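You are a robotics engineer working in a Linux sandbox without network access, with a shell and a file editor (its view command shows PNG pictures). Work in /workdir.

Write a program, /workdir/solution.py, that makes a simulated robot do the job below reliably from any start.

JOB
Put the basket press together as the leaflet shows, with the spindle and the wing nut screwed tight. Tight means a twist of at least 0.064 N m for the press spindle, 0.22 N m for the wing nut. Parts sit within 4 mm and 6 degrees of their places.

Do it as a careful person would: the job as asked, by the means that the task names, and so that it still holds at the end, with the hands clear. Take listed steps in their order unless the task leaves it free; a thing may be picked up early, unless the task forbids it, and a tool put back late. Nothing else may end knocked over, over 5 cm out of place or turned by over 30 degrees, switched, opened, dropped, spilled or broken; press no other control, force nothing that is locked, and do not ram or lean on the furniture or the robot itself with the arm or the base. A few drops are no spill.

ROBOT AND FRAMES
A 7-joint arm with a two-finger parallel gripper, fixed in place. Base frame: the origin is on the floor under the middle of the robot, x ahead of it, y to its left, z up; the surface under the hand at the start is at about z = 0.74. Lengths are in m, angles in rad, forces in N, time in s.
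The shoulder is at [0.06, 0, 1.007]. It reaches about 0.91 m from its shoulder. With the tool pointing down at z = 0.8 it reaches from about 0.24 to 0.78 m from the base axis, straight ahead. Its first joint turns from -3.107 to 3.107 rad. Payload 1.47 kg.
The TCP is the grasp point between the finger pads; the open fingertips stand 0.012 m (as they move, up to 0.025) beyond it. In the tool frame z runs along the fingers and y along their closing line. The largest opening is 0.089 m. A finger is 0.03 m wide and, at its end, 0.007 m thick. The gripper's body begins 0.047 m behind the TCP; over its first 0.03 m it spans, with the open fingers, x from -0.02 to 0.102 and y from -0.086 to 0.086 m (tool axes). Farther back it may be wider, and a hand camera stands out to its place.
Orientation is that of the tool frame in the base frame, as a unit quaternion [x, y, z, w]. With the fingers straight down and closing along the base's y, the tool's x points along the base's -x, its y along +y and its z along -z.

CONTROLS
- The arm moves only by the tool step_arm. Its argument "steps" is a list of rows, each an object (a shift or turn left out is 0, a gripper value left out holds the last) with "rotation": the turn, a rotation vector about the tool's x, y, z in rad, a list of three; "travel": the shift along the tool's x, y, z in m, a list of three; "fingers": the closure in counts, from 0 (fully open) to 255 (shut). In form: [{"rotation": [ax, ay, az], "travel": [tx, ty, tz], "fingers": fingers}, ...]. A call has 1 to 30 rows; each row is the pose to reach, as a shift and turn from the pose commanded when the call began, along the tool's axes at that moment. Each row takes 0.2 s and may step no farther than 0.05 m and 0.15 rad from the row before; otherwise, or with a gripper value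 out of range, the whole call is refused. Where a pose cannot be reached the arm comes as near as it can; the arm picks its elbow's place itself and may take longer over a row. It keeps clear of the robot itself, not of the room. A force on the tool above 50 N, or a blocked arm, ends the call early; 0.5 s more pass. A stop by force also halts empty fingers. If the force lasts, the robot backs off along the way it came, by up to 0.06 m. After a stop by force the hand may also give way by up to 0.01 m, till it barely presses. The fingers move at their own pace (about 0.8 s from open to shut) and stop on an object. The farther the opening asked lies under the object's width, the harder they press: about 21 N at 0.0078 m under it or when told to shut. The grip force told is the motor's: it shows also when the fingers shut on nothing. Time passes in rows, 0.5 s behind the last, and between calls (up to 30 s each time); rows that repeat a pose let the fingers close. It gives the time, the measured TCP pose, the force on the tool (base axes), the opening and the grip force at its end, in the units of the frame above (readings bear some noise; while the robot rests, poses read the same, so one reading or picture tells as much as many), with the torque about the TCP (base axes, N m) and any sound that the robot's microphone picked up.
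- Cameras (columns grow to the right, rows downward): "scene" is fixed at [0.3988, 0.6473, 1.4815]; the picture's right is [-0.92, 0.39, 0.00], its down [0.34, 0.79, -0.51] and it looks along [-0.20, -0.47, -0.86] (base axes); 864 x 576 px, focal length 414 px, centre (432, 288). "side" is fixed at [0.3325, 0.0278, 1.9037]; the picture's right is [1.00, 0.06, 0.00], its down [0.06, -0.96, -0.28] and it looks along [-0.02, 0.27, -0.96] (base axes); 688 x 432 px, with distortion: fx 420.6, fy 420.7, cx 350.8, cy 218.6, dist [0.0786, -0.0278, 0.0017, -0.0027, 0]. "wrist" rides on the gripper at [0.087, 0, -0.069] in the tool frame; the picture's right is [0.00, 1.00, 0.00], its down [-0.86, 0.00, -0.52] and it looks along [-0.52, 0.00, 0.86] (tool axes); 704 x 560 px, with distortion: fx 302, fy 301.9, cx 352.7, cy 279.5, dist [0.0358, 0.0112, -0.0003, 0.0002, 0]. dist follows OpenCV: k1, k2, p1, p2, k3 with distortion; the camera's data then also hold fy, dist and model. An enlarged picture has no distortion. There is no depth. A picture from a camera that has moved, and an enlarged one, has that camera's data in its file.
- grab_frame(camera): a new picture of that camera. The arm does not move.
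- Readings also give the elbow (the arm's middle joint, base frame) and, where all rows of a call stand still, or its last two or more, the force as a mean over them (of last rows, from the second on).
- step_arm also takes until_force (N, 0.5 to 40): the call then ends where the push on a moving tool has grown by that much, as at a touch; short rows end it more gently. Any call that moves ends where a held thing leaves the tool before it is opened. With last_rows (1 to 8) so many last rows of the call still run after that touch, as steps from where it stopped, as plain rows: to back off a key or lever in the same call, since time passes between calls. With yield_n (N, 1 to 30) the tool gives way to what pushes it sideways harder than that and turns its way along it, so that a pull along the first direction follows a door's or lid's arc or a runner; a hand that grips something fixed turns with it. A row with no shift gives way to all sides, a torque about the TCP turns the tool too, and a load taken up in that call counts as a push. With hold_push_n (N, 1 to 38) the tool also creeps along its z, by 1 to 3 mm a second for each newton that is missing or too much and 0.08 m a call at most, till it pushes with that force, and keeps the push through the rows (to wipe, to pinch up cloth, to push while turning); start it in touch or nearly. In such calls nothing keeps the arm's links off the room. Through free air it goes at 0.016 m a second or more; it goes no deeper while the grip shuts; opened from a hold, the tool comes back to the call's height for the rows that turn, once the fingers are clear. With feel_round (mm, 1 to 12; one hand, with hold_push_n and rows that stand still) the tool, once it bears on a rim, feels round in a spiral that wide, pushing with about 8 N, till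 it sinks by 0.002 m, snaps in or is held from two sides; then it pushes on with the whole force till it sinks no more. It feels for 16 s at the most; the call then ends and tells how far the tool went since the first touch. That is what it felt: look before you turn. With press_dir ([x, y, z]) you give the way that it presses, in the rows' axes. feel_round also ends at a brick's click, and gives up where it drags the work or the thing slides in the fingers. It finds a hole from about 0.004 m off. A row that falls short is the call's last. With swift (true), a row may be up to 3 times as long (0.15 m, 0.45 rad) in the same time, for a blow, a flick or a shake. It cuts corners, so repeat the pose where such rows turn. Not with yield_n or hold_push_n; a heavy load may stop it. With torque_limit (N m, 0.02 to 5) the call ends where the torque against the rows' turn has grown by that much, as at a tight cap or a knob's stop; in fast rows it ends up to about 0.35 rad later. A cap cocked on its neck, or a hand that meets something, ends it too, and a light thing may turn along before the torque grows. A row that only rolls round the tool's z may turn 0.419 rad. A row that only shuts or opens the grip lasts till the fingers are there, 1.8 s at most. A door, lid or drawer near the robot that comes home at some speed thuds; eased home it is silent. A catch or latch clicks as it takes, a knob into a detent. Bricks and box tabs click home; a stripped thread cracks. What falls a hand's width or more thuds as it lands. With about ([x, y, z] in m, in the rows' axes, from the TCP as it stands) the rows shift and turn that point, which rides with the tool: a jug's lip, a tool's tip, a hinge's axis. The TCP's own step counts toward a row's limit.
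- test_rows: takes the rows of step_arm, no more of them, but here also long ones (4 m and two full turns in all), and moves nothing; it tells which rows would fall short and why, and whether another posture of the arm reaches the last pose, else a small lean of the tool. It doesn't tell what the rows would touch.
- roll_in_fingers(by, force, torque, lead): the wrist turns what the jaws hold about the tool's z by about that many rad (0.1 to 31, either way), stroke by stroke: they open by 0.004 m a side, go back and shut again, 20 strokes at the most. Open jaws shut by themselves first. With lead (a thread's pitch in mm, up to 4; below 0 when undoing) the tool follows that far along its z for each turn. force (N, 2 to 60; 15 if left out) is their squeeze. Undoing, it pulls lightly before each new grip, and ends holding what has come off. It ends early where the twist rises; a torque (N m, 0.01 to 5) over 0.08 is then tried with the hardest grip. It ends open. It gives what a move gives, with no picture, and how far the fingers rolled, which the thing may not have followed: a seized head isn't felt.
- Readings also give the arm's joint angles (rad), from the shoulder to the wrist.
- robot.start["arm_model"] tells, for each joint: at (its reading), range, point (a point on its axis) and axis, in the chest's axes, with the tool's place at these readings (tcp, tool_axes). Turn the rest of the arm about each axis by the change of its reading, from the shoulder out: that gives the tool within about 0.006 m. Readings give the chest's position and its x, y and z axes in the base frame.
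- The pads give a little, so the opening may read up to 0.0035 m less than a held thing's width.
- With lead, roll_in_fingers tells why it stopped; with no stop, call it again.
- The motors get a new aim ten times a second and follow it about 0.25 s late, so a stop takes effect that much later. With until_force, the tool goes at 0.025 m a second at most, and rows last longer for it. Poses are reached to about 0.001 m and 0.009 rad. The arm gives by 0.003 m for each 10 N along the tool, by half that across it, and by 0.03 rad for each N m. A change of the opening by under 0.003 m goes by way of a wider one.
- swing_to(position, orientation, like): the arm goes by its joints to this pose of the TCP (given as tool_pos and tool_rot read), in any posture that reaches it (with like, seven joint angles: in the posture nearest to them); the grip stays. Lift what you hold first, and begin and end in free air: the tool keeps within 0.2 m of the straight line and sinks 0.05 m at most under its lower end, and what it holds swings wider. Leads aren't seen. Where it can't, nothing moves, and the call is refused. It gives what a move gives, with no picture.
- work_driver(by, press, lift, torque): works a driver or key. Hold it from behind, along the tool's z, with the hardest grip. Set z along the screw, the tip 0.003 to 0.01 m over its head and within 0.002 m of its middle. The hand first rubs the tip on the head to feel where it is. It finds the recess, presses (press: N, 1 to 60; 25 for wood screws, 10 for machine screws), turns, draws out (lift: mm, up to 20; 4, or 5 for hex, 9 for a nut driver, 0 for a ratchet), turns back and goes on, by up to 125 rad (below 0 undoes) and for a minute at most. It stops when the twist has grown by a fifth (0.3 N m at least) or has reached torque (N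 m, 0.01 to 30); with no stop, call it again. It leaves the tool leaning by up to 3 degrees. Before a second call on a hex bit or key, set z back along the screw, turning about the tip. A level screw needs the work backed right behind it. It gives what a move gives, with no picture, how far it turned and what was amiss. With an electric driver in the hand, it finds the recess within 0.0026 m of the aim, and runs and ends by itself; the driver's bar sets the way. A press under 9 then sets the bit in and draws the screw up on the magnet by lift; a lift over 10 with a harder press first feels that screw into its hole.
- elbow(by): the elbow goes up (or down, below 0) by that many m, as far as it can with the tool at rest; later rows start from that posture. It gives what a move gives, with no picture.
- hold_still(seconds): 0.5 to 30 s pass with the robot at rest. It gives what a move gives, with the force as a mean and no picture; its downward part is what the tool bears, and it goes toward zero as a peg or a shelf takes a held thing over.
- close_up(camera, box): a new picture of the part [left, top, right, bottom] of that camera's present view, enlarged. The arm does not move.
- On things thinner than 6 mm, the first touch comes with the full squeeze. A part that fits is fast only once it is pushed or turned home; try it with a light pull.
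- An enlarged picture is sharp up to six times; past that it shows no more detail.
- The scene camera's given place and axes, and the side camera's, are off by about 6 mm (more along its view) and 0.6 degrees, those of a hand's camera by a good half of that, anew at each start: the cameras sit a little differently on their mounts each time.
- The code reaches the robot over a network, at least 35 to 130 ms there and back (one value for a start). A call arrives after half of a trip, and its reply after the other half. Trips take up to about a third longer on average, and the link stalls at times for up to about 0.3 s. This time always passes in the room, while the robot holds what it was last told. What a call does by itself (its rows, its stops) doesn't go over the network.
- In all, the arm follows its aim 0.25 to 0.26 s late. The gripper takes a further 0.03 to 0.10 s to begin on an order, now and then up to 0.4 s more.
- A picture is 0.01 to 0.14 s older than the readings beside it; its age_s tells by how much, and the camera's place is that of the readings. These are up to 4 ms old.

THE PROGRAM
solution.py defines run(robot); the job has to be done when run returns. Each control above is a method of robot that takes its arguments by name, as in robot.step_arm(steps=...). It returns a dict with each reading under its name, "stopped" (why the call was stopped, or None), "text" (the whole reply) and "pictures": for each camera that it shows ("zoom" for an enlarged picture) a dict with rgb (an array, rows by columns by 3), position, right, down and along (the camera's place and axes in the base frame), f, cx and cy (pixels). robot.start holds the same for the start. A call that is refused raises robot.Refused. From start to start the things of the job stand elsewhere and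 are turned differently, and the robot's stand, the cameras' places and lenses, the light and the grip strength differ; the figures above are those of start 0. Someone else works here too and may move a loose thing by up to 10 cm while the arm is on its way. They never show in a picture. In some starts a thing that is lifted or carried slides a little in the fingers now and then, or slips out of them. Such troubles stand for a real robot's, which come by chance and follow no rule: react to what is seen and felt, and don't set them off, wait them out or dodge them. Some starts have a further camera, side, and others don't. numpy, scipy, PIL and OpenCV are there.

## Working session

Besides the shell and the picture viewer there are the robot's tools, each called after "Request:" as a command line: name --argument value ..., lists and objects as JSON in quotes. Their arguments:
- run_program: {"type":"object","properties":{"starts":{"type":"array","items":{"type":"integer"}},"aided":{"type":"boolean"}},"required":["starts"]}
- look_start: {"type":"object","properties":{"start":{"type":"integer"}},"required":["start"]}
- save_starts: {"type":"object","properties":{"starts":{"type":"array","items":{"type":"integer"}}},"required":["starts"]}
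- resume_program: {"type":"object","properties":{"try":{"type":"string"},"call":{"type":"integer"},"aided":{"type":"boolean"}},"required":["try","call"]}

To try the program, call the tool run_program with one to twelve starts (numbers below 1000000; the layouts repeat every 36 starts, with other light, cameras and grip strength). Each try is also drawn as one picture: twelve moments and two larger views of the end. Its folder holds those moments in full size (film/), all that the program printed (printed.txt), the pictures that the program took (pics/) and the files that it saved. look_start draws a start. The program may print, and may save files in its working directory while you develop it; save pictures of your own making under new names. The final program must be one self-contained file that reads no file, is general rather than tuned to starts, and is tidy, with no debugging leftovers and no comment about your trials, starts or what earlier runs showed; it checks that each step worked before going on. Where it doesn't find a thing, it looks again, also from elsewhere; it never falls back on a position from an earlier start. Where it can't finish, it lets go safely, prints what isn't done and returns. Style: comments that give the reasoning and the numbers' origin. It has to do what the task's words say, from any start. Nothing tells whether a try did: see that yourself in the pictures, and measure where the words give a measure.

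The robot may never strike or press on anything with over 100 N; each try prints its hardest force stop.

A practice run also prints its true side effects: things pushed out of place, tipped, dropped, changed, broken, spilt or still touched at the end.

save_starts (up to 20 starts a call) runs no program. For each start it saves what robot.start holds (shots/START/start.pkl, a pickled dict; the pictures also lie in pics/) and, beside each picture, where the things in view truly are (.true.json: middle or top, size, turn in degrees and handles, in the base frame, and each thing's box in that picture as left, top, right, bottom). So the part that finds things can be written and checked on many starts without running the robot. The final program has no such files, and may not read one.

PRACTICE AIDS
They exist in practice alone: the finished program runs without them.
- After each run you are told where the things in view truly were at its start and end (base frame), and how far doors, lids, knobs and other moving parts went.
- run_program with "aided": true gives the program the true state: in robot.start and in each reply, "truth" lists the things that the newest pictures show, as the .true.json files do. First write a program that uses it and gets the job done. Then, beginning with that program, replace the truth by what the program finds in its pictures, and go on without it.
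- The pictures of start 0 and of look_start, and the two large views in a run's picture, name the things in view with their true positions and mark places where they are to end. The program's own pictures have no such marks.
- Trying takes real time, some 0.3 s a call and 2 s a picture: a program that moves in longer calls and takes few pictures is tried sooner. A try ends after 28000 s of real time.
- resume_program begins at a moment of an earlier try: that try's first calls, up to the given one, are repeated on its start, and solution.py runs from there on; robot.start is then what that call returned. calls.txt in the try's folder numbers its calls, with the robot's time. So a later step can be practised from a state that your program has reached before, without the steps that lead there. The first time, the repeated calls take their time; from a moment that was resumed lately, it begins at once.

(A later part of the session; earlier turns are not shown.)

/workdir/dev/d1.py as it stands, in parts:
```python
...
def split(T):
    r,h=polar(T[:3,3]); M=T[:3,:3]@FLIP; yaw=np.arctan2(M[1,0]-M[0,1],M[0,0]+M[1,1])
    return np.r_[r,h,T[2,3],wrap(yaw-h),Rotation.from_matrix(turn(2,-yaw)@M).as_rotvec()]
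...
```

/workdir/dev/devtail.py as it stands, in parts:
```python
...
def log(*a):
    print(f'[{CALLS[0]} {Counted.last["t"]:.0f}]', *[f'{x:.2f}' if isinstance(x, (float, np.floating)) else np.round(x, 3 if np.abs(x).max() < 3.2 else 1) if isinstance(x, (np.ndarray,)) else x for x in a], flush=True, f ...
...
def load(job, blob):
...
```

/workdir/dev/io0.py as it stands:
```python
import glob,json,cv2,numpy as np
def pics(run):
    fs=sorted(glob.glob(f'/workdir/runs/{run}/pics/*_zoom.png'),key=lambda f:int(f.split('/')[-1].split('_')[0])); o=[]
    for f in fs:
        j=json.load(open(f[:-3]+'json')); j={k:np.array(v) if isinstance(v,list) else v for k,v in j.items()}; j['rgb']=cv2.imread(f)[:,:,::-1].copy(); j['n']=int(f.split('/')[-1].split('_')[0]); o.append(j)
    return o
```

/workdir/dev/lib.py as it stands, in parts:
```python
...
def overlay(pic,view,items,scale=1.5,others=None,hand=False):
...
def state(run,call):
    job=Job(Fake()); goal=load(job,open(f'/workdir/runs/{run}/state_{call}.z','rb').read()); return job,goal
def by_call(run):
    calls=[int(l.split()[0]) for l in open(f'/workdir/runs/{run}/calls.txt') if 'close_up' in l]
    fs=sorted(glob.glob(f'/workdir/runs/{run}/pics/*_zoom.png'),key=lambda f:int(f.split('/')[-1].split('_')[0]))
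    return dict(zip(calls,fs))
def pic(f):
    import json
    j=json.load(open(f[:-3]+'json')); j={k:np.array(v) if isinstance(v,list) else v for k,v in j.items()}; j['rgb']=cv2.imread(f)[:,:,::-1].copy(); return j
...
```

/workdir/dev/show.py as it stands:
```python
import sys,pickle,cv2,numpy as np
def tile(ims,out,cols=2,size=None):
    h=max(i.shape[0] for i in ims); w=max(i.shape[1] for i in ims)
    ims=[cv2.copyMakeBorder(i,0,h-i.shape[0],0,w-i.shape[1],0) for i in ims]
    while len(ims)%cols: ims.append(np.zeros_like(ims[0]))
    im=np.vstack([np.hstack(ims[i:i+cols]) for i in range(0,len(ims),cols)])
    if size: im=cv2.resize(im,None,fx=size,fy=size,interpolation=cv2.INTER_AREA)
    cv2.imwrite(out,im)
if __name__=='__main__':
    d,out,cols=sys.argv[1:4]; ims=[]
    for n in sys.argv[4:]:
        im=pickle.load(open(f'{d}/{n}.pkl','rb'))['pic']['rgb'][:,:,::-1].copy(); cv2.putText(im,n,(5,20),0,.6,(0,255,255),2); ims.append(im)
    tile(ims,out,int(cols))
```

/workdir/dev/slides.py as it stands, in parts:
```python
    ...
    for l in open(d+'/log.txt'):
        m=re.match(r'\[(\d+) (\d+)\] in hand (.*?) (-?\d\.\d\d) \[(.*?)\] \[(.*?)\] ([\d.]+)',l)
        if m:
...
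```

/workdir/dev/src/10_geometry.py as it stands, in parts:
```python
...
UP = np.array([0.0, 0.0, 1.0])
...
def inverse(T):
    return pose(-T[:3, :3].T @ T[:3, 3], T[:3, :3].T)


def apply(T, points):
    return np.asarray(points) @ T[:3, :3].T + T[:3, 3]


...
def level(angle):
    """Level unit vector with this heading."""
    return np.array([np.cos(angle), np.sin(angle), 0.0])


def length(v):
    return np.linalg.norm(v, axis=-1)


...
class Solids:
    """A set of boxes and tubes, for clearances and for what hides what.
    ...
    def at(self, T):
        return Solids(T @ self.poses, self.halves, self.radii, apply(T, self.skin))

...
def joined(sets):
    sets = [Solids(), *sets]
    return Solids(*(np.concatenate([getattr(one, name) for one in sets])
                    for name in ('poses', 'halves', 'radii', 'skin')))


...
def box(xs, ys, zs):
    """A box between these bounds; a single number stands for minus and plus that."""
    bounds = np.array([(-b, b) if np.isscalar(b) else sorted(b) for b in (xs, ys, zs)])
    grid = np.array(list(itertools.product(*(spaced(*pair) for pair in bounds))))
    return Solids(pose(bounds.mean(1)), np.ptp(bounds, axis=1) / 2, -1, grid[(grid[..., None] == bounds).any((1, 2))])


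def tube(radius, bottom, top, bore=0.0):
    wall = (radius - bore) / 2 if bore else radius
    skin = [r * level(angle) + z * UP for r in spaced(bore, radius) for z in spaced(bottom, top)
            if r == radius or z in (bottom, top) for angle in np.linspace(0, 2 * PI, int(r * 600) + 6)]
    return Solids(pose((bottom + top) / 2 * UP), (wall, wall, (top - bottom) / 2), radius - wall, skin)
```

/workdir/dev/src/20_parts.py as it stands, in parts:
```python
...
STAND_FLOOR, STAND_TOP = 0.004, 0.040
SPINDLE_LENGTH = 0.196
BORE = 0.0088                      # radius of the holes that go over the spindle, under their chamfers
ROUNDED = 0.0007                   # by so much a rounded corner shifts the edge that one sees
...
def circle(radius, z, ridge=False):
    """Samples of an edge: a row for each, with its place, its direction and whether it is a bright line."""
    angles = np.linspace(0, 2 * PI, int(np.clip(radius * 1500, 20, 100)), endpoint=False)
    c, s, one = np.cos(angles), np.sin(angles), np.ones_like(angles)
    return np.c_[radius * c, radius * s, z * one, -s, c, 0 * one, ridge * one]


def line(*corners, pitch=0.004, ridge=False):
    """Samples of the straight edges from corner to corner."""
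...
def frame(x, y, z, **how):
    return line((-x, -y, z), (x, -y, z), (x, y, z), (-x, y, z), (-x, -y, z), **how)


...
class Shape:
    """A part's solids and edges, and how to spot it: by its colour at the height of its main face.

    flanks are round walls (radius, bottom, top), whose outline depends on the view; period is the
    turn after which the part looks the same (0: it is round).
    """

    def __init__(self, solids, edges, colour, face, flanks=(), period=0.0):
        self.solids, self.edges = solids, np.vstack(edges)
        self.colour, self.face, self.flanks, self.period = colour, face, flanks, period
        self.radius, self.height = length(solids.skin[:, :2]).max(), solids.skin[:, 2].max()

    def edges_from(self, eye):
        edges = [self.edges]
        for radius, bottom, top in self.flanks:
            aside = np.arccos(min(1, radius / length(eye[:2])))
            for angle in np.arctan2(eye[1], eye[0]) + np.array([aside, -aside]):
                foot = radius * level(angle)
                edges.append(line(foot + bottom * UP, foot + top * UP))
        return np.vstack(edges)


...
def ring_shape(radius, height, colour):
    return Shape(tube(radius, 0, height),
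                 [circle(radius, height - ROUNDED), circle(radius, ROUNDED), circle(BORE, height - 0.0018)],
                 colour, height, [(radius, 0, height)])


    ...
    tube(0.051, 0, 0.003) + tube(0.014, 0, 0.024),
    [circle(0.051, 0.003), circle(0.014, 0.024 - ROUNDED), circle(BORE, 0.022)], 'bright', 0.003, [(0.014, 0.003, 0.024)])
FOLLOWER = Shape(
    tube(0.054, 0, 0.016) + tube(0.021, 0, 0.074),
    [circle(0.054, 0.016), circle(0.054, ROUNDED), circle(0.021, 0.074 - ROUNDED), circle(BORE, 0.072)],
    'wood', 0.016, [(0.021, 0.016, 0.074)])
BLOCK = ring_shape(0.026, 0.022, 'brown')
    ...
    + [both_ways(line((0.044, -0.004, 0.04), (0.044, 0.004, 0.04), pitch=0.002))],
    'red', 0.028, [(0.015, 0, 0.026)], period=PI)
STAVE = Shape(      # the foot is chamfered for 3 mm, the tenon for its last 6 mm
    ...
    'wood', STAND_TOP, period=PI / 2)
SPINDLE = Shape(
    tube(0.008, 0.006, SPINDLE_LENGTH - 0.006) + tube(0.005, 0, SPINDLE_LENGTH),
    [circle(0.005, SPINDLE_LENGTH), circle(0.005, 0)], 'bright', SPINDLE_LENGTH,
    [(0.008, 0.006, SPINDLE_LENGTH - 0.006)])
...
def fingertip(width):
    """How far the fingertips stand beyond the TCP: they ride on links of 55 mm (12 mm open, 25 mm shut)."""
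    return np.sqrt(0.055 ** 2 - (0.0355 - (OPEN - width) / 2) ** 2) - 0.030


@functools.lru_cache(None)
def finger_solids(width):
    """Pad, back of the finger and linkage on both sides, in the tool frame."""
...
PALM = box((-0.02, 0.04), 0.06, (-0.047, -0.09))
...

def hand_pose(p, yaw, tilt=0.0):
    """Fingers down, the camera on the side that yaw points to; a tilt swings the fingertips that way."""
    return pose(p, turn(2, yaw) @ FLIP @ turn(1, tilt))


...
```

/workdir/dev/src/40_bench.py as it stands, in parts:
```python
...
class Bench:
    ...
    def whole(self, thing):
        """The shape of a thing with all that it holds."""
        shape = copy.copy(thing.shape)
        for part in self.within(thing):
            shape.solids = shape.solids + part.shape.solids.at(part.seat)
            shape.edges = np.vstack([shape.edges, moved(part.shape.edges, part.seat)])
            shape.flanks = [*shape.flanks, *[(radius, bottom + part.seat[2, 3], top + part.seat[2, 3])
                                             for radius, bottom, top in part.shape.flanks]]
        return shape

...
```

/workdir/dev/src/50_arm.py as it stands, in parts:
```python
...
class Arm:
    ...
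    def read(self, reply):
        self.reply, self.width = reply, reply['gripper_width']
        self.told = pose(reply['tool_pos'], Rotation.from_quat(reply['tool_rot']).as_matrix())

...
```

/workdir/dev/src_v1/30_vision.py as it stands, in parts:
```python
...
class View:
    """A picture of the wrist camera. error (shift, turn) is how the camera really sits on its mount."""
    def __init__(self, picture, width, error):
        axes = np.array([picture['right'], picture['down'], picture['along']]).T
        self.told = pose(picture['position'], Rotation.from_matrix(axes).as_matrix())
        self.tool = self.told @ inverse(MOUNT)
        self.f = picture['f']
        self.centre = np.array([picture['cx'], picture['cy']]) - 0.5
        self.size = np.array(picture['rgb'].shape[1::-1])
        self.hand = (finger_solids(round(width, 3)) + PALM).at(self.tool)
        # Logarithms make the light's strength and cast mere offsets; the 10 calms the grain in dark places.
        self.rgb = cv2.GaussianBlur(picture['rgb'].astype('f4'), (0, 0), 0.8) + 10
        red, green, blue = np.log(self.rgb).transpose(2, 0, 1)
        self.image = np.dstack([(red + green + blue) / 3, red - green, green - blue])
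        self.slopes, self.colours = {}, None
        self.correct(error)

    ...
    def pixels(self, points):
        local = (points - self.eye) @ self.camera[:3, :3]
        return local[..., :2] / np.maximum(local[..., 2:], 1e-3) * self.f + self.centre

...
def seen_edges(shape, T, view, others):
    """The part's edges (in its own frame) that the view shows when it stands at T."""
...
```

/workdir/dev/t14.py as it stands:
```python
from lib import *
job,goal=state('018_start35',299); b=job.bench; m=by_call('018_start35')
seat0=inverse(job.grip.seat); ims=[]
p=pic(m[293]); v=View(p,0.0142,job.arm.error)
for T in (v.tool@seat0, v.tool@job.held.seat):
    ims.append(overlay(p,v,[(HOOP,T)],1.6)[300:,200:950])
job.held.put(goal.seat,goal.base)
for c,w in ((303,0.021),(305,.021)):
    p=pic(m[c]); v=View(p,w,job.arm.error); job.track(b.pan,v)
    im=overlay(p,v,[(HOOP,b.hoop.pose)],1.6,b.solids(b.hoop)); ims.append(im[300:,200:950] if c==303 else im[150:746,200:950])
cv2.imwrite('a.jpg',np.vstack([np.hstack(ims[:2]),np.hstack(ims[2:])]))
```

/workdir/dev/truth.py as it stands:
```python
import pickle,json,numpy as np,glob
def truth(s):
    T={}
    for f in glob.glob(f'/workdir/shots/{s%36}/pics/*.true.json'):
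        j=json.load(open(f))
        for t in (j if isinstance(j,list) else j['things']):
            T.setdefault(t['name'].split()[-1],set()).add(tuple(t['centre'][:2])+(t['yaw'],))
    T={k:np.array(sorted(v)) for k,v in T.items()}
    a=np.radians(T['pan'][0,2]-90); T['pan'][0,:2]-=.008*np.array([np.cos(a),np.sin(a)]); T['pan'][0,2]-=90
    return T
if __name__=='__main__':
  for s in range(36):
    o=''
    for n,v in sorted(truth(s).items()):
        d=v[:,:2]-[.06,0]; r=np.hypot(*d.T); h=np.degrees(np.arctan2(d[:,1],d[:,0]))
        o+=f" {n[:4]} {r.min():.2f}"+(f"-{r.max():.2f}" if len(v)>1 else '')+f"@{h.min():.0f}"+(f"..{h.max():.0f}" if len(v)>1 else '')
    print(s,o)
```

View /workdir/dev/leaf.png

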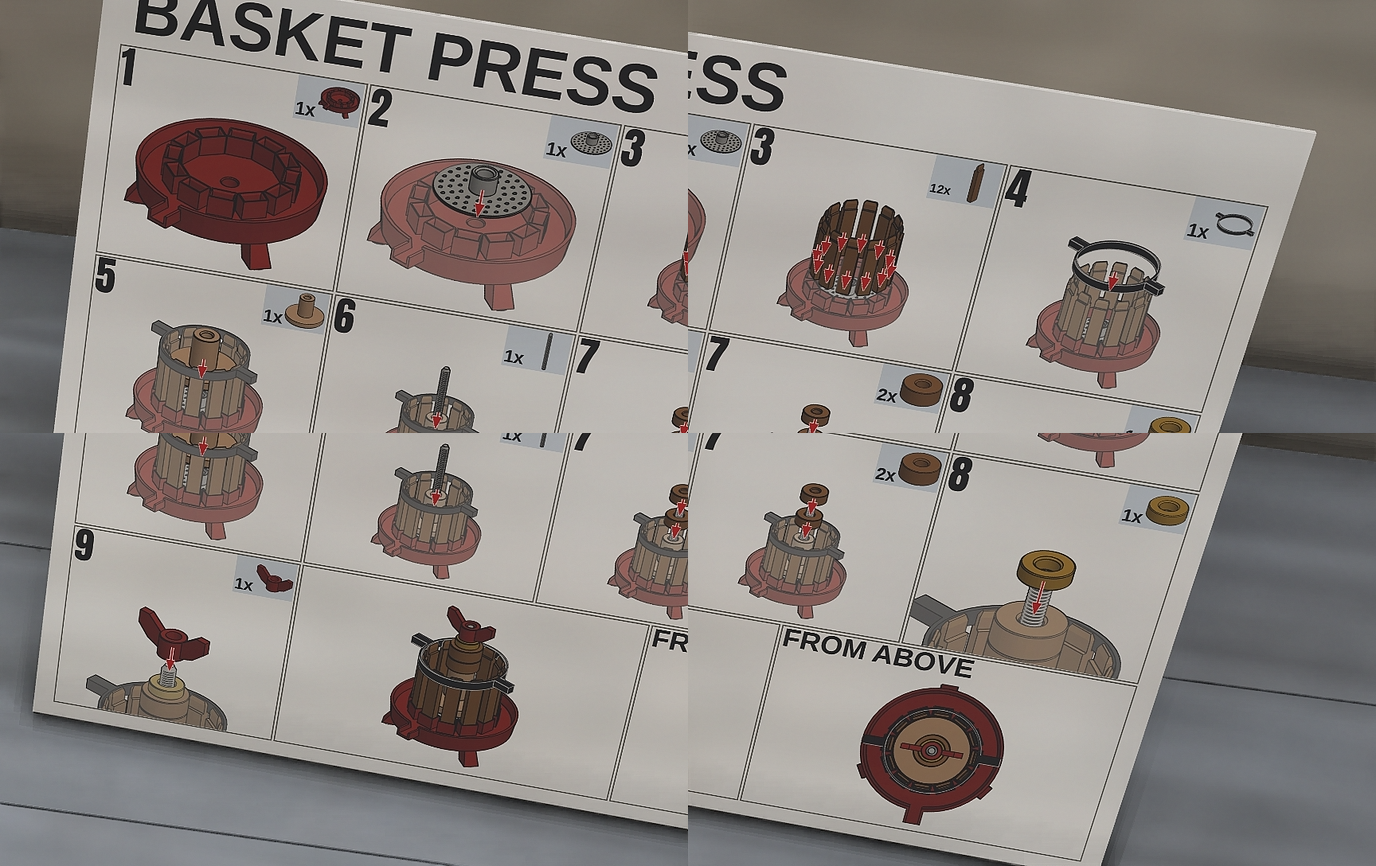

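```bash
cd /workdir/dev && sed -i "s/cv2.imwrite('a.jpg',np.vstack.*/tile(ims,'a.jpg',2)/" t14.py && python3 t14.py; grep -n -A14 '== step the hoop' ../runs/018_start35/log.txt | head -50
```

```text
[0 0] track pan 0.67 [ 0.001 -0.012] 0.00
[0 0] track pan 0.56 [0.16  0.091] 0.01
143:[282 476] == step the hoop q [-0.2 -0.  -0.2  2.1 -0.   1.  -1.4]
144-[282 476] take hoop [0.618 0.012 0.74 ] pick [0.596 0.156 0.767 1.049 0.    0.    0.   ] place [ 0.561 -0.603  0.906 -1.025  0.     0.     0.   ] pan
145-[285 480] track hoop 0.72 [ 4.8 -2.8] -0.07
146-[290 487] gripped 14.20 [0.008 0.573 0.574] [0.1, -0.1, 0.5] 24.80
147-[291 488] way 0.96
148-[293 494] in hand hoop 0.57 [0.5 0.2 9.1] [-0.  -4.2 -0.1] 14.20
149-[293 494] track pan 0.71 [-0.518 -0.134] -0.00
150-[293 494] way 0.97
151-[295 495] in hand hoop 0.67 [ 0.096 -0.324 -0.198] [ 0.061  0.394 -0.033] 14.20
152-[295 495] track pan 0.71 [-0.03   0.198] 0.00
153-[300 501] lowered False -0.98 [-0.481  1.632] [1.0, -0.8, 2.0]
154-[303 504] track pan 0.67 [ 0.001 -0.012] 0.00
155-[303 504] measure hoop 0.70 [-0.4 -0.9 -5. ] [-0.452 -0.242 -0.922]
156-[303 504] NOT SEATED
157-[305 509] track pan 0.56 [0.16  0.091] 0.01
--
160:[305 509] == step the hoop q [-0.1  0.2 -0.3  1.6  0.1  1.3 -1.1]
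161-[305 509] take hoop [ 0.528 -0.231  0.888] pick [ 0.561 -0.603  0.912 -1.031 -0.01   0.036  0.   ] place [ 0.561 -0.602  0.906 -1.02   0.     0.    -0.   ] pan
162-[308 515] track pan 0.65 [-0.389 -0.146] -0.00
163-[313 522] gripped 13.80 [-0.181  1.421  2.221] [-0.8, -0.5, 4.3] 24.70
164-[314 523] !! step_arm ['stopped in row 4: the held thing left the tool; the commanded pose is now the measured one']
165-[314 523] MISHAP the hoop stopped in row 4: the held thing left the tool 1.30 [ 0.523 -0.319  0.927] [-0.1, 0.0, -0.1]
166-[314 523] == mishap q [-0.1  0.4 -0.6  1.7  0.3  1.2  0.8]
```

View /workdir/dev/a.jpg

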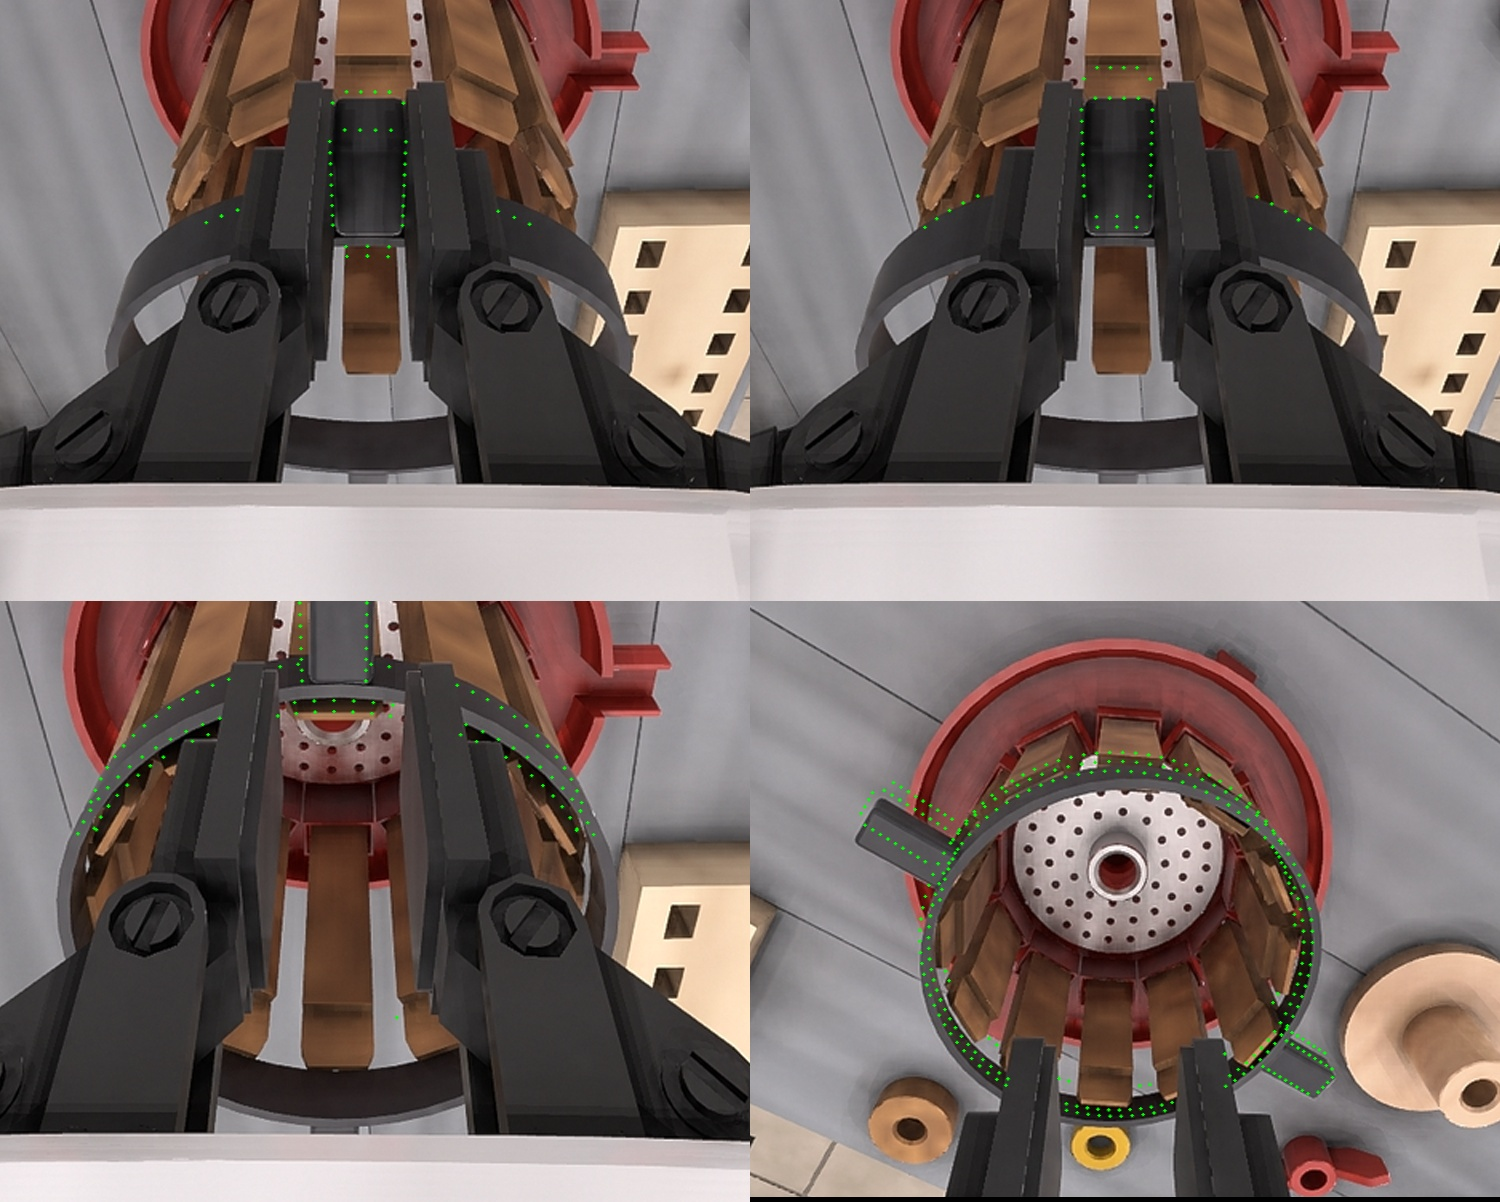

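```bash
cd /workdir/dev && cat > t15.py <<'E'
from lib import *
import re
run='018_start35'; m=by_call(run)
job,goal=state(run,299)
# widths from calls: use the log's in-hand widths, and open hand pictures
items=[(sorted(m)[3],0.089),(285,0.032),(293,0.0142),(303,0.021)]
ims=[]
for c,w in items:
    p=pic(m[c]); v=View(p,w,job.arm.error); ims.append(overlay(p,v,[],1.1,hand=True)); print(c,p['f'],p['cx'],p['cy'])
tile(ims,'a.jpg',2)
E
python3 t15.py; sed -n 280,306p ../runs/018_start35/calls.txt | cut -c1-150
```

```text
10 314.6 352.7 280.8
285 314.6 352.7 280.8
293 417.4 353.6 188.5
303 489.4 335.7 167.4
280 473.6 s step_arm
281 475.6 s step_arm
282 475.6 s close_up
283 477.1 s step_arm
284 479.9 s step_arm
285 480.0 s close_up
286 483.6 s step_arm
287 484.4 s step_arm
288 485.2 s step_arm
289 485.9 s step_arm
290 487.1 s step_arm
291 488.3 s step_arm
292 493.9 s step_arm
293 494.0 s close_up
294 495.0 s step_arm
295 495.1 s close_up
296 497.2 s step_arm
297 497.9 s step_arm
298 498.7 s step_arm
299 499.4 s step_arm
300 501.2 s step_arm
301 502.2 s step_arm
302 503.5 s step_arm
303 503.6 s close_up
304 508.6 s step_arm
305 508.6 s close_up
306 510.2 s step_arm
```

View /workdir/dev/a.jpg

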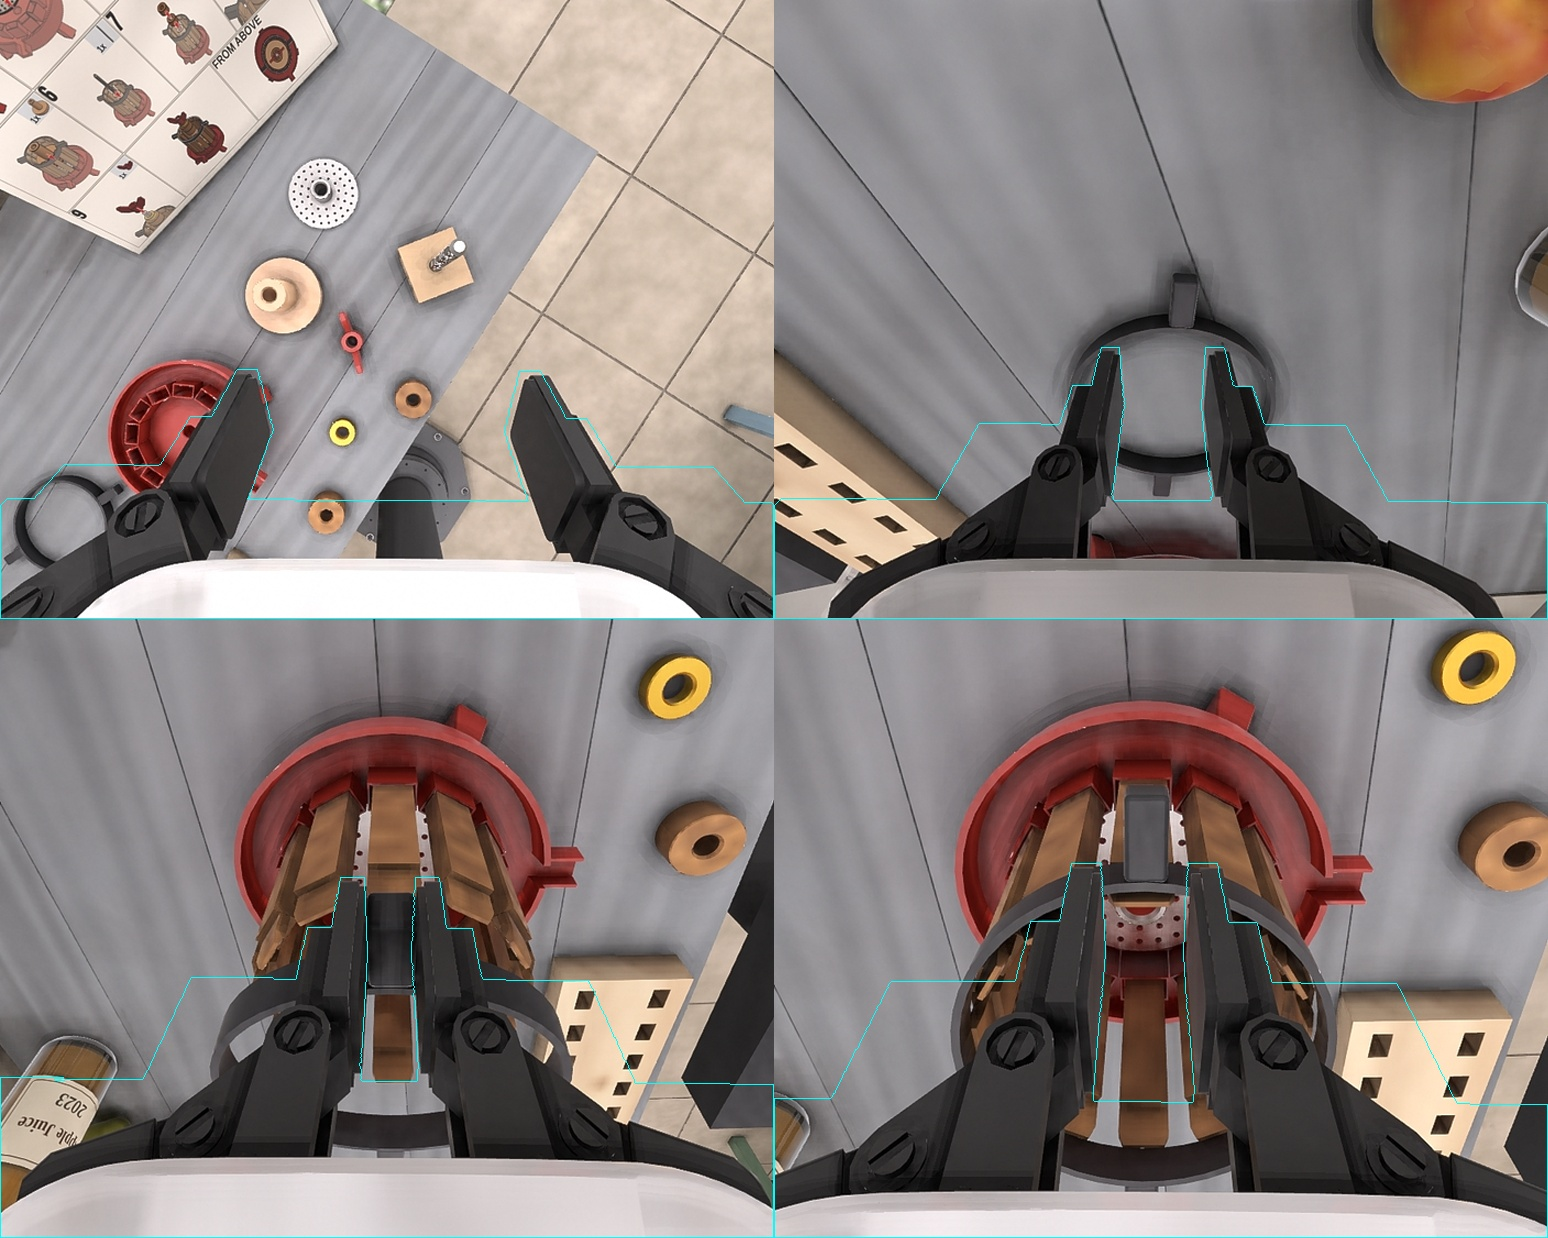

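```bash
cd /workdir/dev && cat > t16.py <<'E'
from lib import *
import os
A=[];B=[]
for d in sorted(glob.glob('/workdir/runs/01[78]_start*')):
    run=d.split('/')[-1]; m=by_call(run)
    st=sorted(int(f.split('_')[-1][:-2]) for f in glob.glob(d+'/state_*.z'))
    if not st: continue
    job,_=state(run,st[0])
    cs=sorted(m)[:6]
    ims=np.array([cv2.imread(m[c]).astype('f4').mean(2) for c in cs if pic(m[c])['f']<340])
    p=pic(m[cs[1]]); v=View(p,.089,job.arm.error)
    prof=np.median(abs(np.diff(ims[:,:,300:400].mean(2),axis=1)),0); r=440+prof[440:].argmax()+.5
    C=inverse(v.tool)@v.camera
    ray=C[:3,:3]@np.r_[(np.array([350,r])-v.centre)/v.f,1]; o=C[:3,3]
    n=np.array([ray[2],-ray[0]]); n/=length(n)
    A.append(n);B.append(n@o[[0,2]]); print(run,r,1000*o,[round(1000*(o[2]+ray[2]*(x-o[0])/ray[0]),1) for x in (.02,.03,.04,.05)])
print(np.linalg.lstsq(np.array(A),np.array(B),rcond=None))
E
python3 t16.py
```

```text
017_start0 453.5 [ 82.263   2.093 -64.204] [np.float64(-28.2), np.float64(-34.0), np.float64(-39.8), np.float64(-45.5)]
017_start1 526.5 [ 83.145   4.232 -69.167] [np.float64(-45.2), np.float64(-49.0), np.float64(-52.8), np.float64(-56.6)]
017_start10 511.5 [ 85.559   2.867 -72.403] [np.float64(-45.2), np.float64(-49.4), np.float64(-53.5), np.float64(-57.7)]
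017_start19 520.5 [ 88.294   1.071 -70.341] [np.float64(-43.9), np.float64(-47.8), np.float64(-51.7), np.float64(-55.5)]
017_start20 546.5 [ 82.932   0.134 -66.76 ] [np.float64(-45.3), np.float64(-48.7), np.float64(-52.1), np.float64(-55.5)]
017_start24 557.5 [ 81.328  -2.606 -62.203] [np.float64(-43.0), np.float64(-46.1), np.float64(-49.2), np.float64(-52.4)]
017_start28 516.5 [ 87.24   -1.532 -71.952] [np.float64(-45.2), np.float64(-49.2), np.float64(-53.1), np.float64(-57.1)]
017_start29 548.5 [ 82.349  -1.537 -66.166] [np.float64(-45.4), np.float64(-48.7), np.float64(-52.1), np.float64(-55.4)]
017_start3 554.5 [ 89.261   1.363 -67.196] [np.float64(-45.4), np.float64(-48.6), np.float64(-51.7), np.float64(-54.8)]
017_start32 508.5 [ 89.363   0.81  -74.481] [np.float64(-45.1), np.float64(-49.4), np.float64(-53.6), np.float64(-57.8)]
018_start1 526.5 [ 83.557   4.365 -69.186] [np.float64(-45.1), np.float64(-48.9), np.float64(-52.7), np.float64(-56.5)]
018_start10 511.5 [ 85.898   2.97  -71.977] [np.float64(-44.8), np.float64(-48.9), np.float64(-53.0), np.float64(-57.2)]
018_start2 504.5 [ 85.02   -2.961 -73.213] [np.float64(-45.2), np.float64(-49.5), np.float64(-53.8), np.float64(-58.1)]
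018_start28 516.5 [ 87.14   -1.382 -71.968] [np.float64(-45.2), np.float64(-49.2), np.float64(-53.2), np.float64(-57.2)]
018_start29 548.5 [ 82.807  -1.44  -65.787] [np.float64(-45.0), np.float64(-48.3), np.float64(-51.6), np.float64(-54.9)]
018_start3 554.5 [ 89.27    1.414 -67.05 ] [np.float64(-45.3), np.float64(-48.4), np.float64(-51.6), np.float64(-54.7)]
018_start31 511.5 [ 89.13   -2.649 -72.657] [np.float64(-44.5), np.float64(-48.6), np.float64(-52.6), np.float64(-56.7)]
018_start32 508.5 [ 89.172   0.852 -74.648] [np.float64(-45.3), np.float64(-49.6), np.float64(-53.8), np.float64(-58.1)]
018_start34 536.5 [ 88.514  -0.016 -69.077] [np.float64(-45.1), np.float64(-48.6), np.float64(-52.1), np.float64(-55.6)]
018_start35 507.5 [ 93.76    0.191 -78.041] [np.float64(-46.4), np.float64(-50.6), np.float64(-54.9), np.float64(-59.2)]
018_start4 515.5 [ 89.601   3.564 -73.575] [np.float64(-45.1), np.float64(-49.2), np.float64(-53.3), np.float64(-57.4)]
018_start9 519.5 [ 85.744   0.88  -71.849] [np.float64(-45.5), np.float64(-49.5), np.float64(-53.5), np.float64(-57.5)]
(array([ 0.059, -0.06 ]), array([0.]), np.int32(2), array([4.685, 0.225]))
```

```bash
cd /workdir/dev && cat > t17.py <<'E'
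from lib import *
import re
# index of all in-hand pictures: run, call, part, width, nominal seat, last estimate
cases=[]
for d in sorted(glob.glob('/workdir/runs/01[78]_start*')):
    run=d.split('/')[-1]; m=by_call(run)
    st=sorted(int(f.split('_')[-1][:-2]) for f in glob.glob(d+'/state_*.z'))
    last=None
    for l in open(d+'/log.txt'):
        if '] take ' in l: last=None; first=True
        k=re.match(r'\[(\d+) (\d+)\] in hand (.*?) (-?\d\.\d\d) \[(.*?)\] \[(.*?)\] ([\d.]+)',l)
        if k:
            c=int(k[1]); nxt=[s for s in st if s>=c]
            if not nxt or c not in m: continue
            job,goal=state(run,nxt[0])
            if not job.held or job.held.name!=k[3]: continue
            cases.append(dict(run=run,call=c,state=nxt[0],file=m[c],name=k[3],width=float(k[7])/1000,first=first,old=(float(k[4]),np.array(k[5].split(),float),np.array(k[6].split(),float))))
            first=False
pickle.dump(cases,open('held.pkl','wb')); print(len(cases),collections.Counter(c['name'] for c in cases if c['first']))
ims=[]
for c in [c for c in cases if c['name']=='spindle' and c['first']][::2]:
    job,_=state(c['run'],c['state']); p=pic(c['file']); v=View(p,c['width'],job.arm.error); T=v.tool@inverse(job.grip.seat)
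    u=v.pixels(apply(T,[[0,0,0],[0,0,.196]])); im=cv2.imread(c['file']); s=900/(u[1,1]-u[0,1]+90)
    M=np.array([[s,0,85-s*u[0,0]],[0,s,-s*(u[0,1]-50)]]); im=cv2.warpAffine(im,M,(170,900),flags=cv2.INTER_CUBIC); cv2.putText(im,c['run'][1:3]+'_'+c['run'][9:],(5,20),0,.6,(0,255,255),2); ims.append(im)
tile(ims,'a.jpg',len(ims))
E
python3 t17.py
```

```text
359 Counter({'stave': 208, 'block': 26, 'drain disc': 22, 'hoop': 17, 'follower': 15, 'spindle': 15, 'wing nut': 15, 'washer': 13})
```

View /workdir/dev/a.jpg

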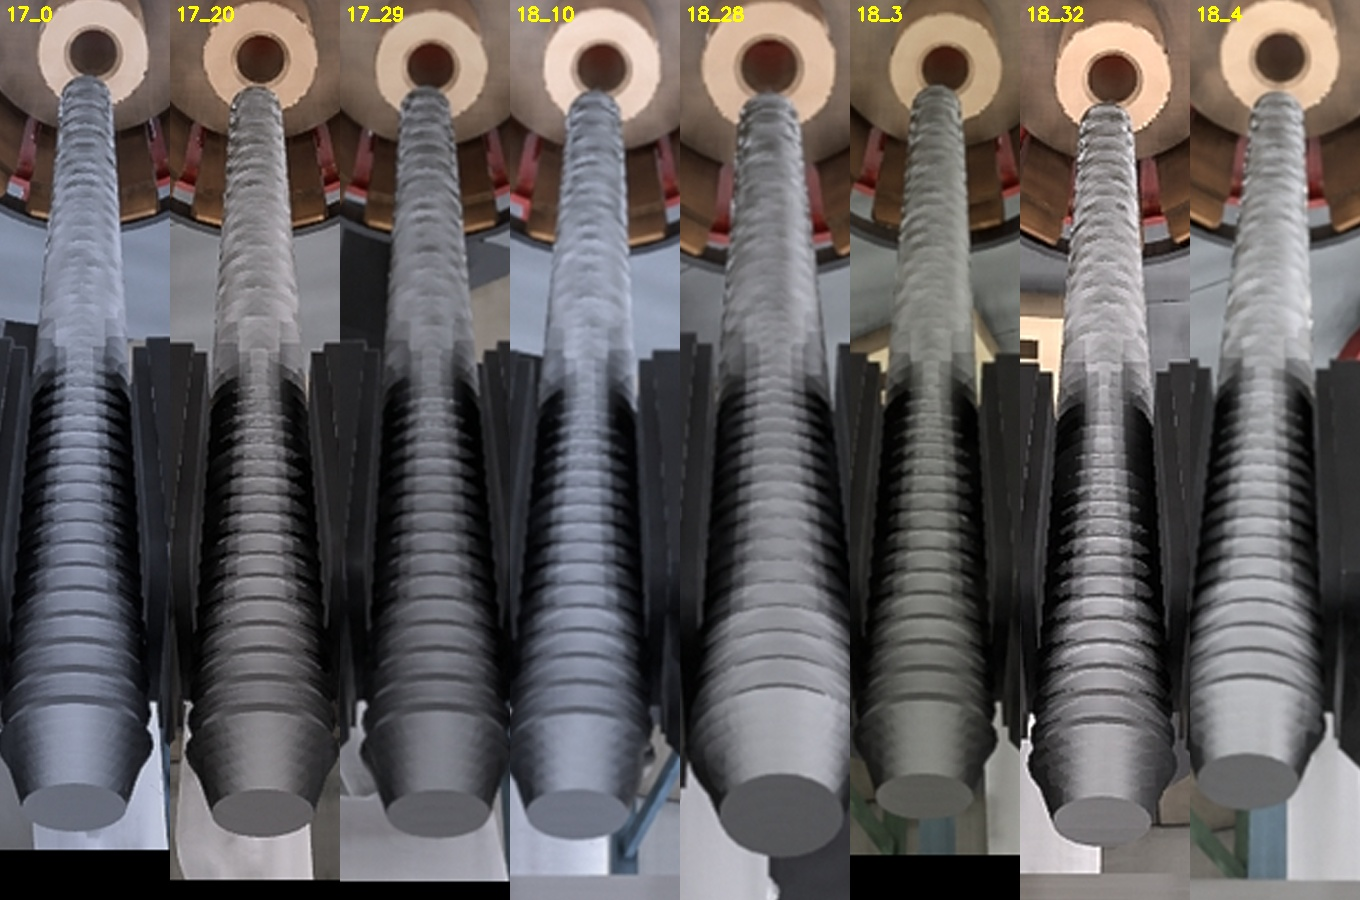

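```bash
cd /workdir/dev && cp -r src src_v2 && python3 - <<'E'
import re
p='src/20_parts.py'; s=open(p).read()
s=s.replace('''    flanks are round walls (radius, bottom, top), whose outline depends on the view; period is the
    turn after which the part looks the same (0: it is round).
''','''    flanks are round walls (radius and height of the lower rim, then of the upper), whose outline depends
    on the view; period is the turn after which the part looks the same (0: it is round).
''')
s=s.replace('''        for radius, bottom, top in self.flanks:
            aside = np.arccos(min(1, radius / length(eye[:2])))
            for angle in np.arctan2(eye[1], eye[0]) + np.array([aside, -aside]):
                foot = radius * level(angle)
                edges.append(line(foot + bottom * UP, foot + top * UP))
''','''        for lower, bottom, upper, top in self.flanks:
            at_eye = lower + (upper - lower) * (eye[2] - bottom) / (top - bottom)
            aside = np.arccos(np.clip(at_eye / length(eye[:2]), -1, 1))
            for angle in np.arctan2(eye[1], eye[0]) + np.array([aside, -aside]):
                edges.append(line(lower * level(angle) + bottom * UP, upper * level(angle) + top * UP,
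                                  pitch=0.004 if lower == upper else 0.001))
''')
s=s.replace("[(radius, 0, height)])","[(radius, 0, radius, height)])").replace("'bright', 0.003, [(0.014, 0.003, 0.024)])","'bright', 0.003,\n    [(0.014, 0.003, 0.014, 0.024)])")
s=s.replace("[(0.021, 0.016, 0.074)]","[(0.021, 0.016, 0.021, 0.074)]").replace("[(0.015, 0, 0.026)]","[(0.015, 0, 0.015, 0.026)]")
a=s.index('SPINDLE = Shape('); b=s.index('\n\n\n',a)
s=s[:a]+'''SPINDLE = Shape(    # both ends are tapered
    tube(0.0078, TAPER, SPINDLE_LENGTH - TAPER) + tube(0.0042, 0, SPINDLE_LENGTH),
    [circle(0.0044, SPINDLE_LENGTH), circle(0.0044, 0), circle(0.0078, TAPER)], 'bright', SPINDLE_LENGTH,
    [(0.0078, TAPER, 0.0078, SPINDLE_LENGTH - TAPER), (0.0078, SPINDLE_LENGTH - TAPER, 0.0044, SPINDLE_LENGTH)])'''+s[b:]
s=s.replace("SPINDLE_LENGTH = 0.196\n","SPINDLE_LENGTH, TAPER = 0.196, 0.007\n")
a=s.index('@functools.lru_cache(None)\ndef finger_solids'); b=s.index('def hand_pose')
s=s[:a]+'''# A finger from its tip on back, in stretches: half its breadth, its thickness, and where the stretch begins and ends.
PADS = ((0.015, 0.007, 0, 0.02), (0.015, 0.013, 0.02, 0.038))
LINKS = ((0.018, 0.034, 0.038, 0.07),)                     # with room to spare
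LINKS_AS_SEEN = ((0.018, 0.015, 0.038, 0.048), (0.016, 0.021, 0.048, 0.054), (0.015, 0.029, 0.054, 0.06),
                 (0.015, 0.046, 0.06, 0.075))


@functools.lru_cache(None)
def finger_solids(width, links=LINKS):
    """Both fingers in the tool frame."""
    tip = fingertip(width)
    return joined(box(half, (side * width / 2, side * (width / 2 + thick)), (tip - front, tip - back))
                  for side in (-1, 1) for half, thick, front, back in PADS + links)


PALM_AS_SEEN = box((-0.02, 0.021), 0.06, (-0.044, -0.09))
# The palm, the camera with its bracket, the gripper's body with the housing on its back, and the wrist.
HAND = (box((-0.02, 0.04), 0.06, (-0.047, -0.09)) + box((0.04, 0.108), 0.05, (-0.047, -0.105))
        + box((-0.065, 0.045), 0.055, (-0.09, -0.15)) + tube(0.05, -0.29, -0.15))


'''+s[b:]
open(p,'w').write(s)
p='src/30_vision.py'; s=open(p).read()
s=s.replace("(finger_solids(round(width, 3)) + PALM).at(self.tool)","(finger_solids(round(width, 3), LINKS_AS_SEEN) + PALM_AS_SEEN).at(self.tool)")
open(p,'w').write(s)
p='src/40_bench.py'; s=open(p).read()
s=s.replace('''            shape.flanks = [*shape.flanks, *[(radius, bottom + part.seat[2, 3], top + part.seat[2, 3])
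                                             for radius, bottom, top in part.shape.flanks]]''','''            shape.flanks = [*shape.flanks, *(flank + part.seat[2, 3] * np.array([0, 1, 0, 1])
                                             for flank in part.shape.flanks)]''')
open(p,'w').write(s)
E
cat > t18.py <<'E'
from lib import *
cases=pickle.load(open('held.pkl','rb'))
ims=[]
for c in [c for c in cases if c['name']=='spindle' and c['first']][::2]:
    job,_=state(c['run'],c['state']); p=pic(c['file']); v=View(p,c['width'],job.arm.error); T=v.tool@inverse(job.grip.seat)
    u=v.pixels(apply(T,[[0,0,0],[0,0,.196]])); im=cv2.imread(c['file']); s=900/(u[1,1]-u[0,1]+90)
    M=np.array([[s,0,95-s*u[0,0]],[0,s,-s*(u[0,1]-50)]]); im=cv2.warpAffine(im,M,(190,900),flags=cv2.INTER_CUBIC)
    e=seen_edges(SPINDLE,T,v,Solids())
    for q in v.pixels(apply(T,e[:,:3]))@M[:,:2].T+M[:,2]: cv2.circle(im,tuple((q*16).round().astype(int)),20,(0,255,0),-1,16,4)
    cv2.putText(im,c['run'][1:3]+'_'+c['run'][9:],(5,20),0,.6,(0,255,255),2); ims.append(im)
tile(ims,'b.jpg',len(ims))
E
python3 t18.py; python3 t15.py
```

```text
10 314.6 352.7 280.8
285 314.6 352.7 280.8
293 417.4 353.6 188.5
303 489.4 335.7 167.4
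```

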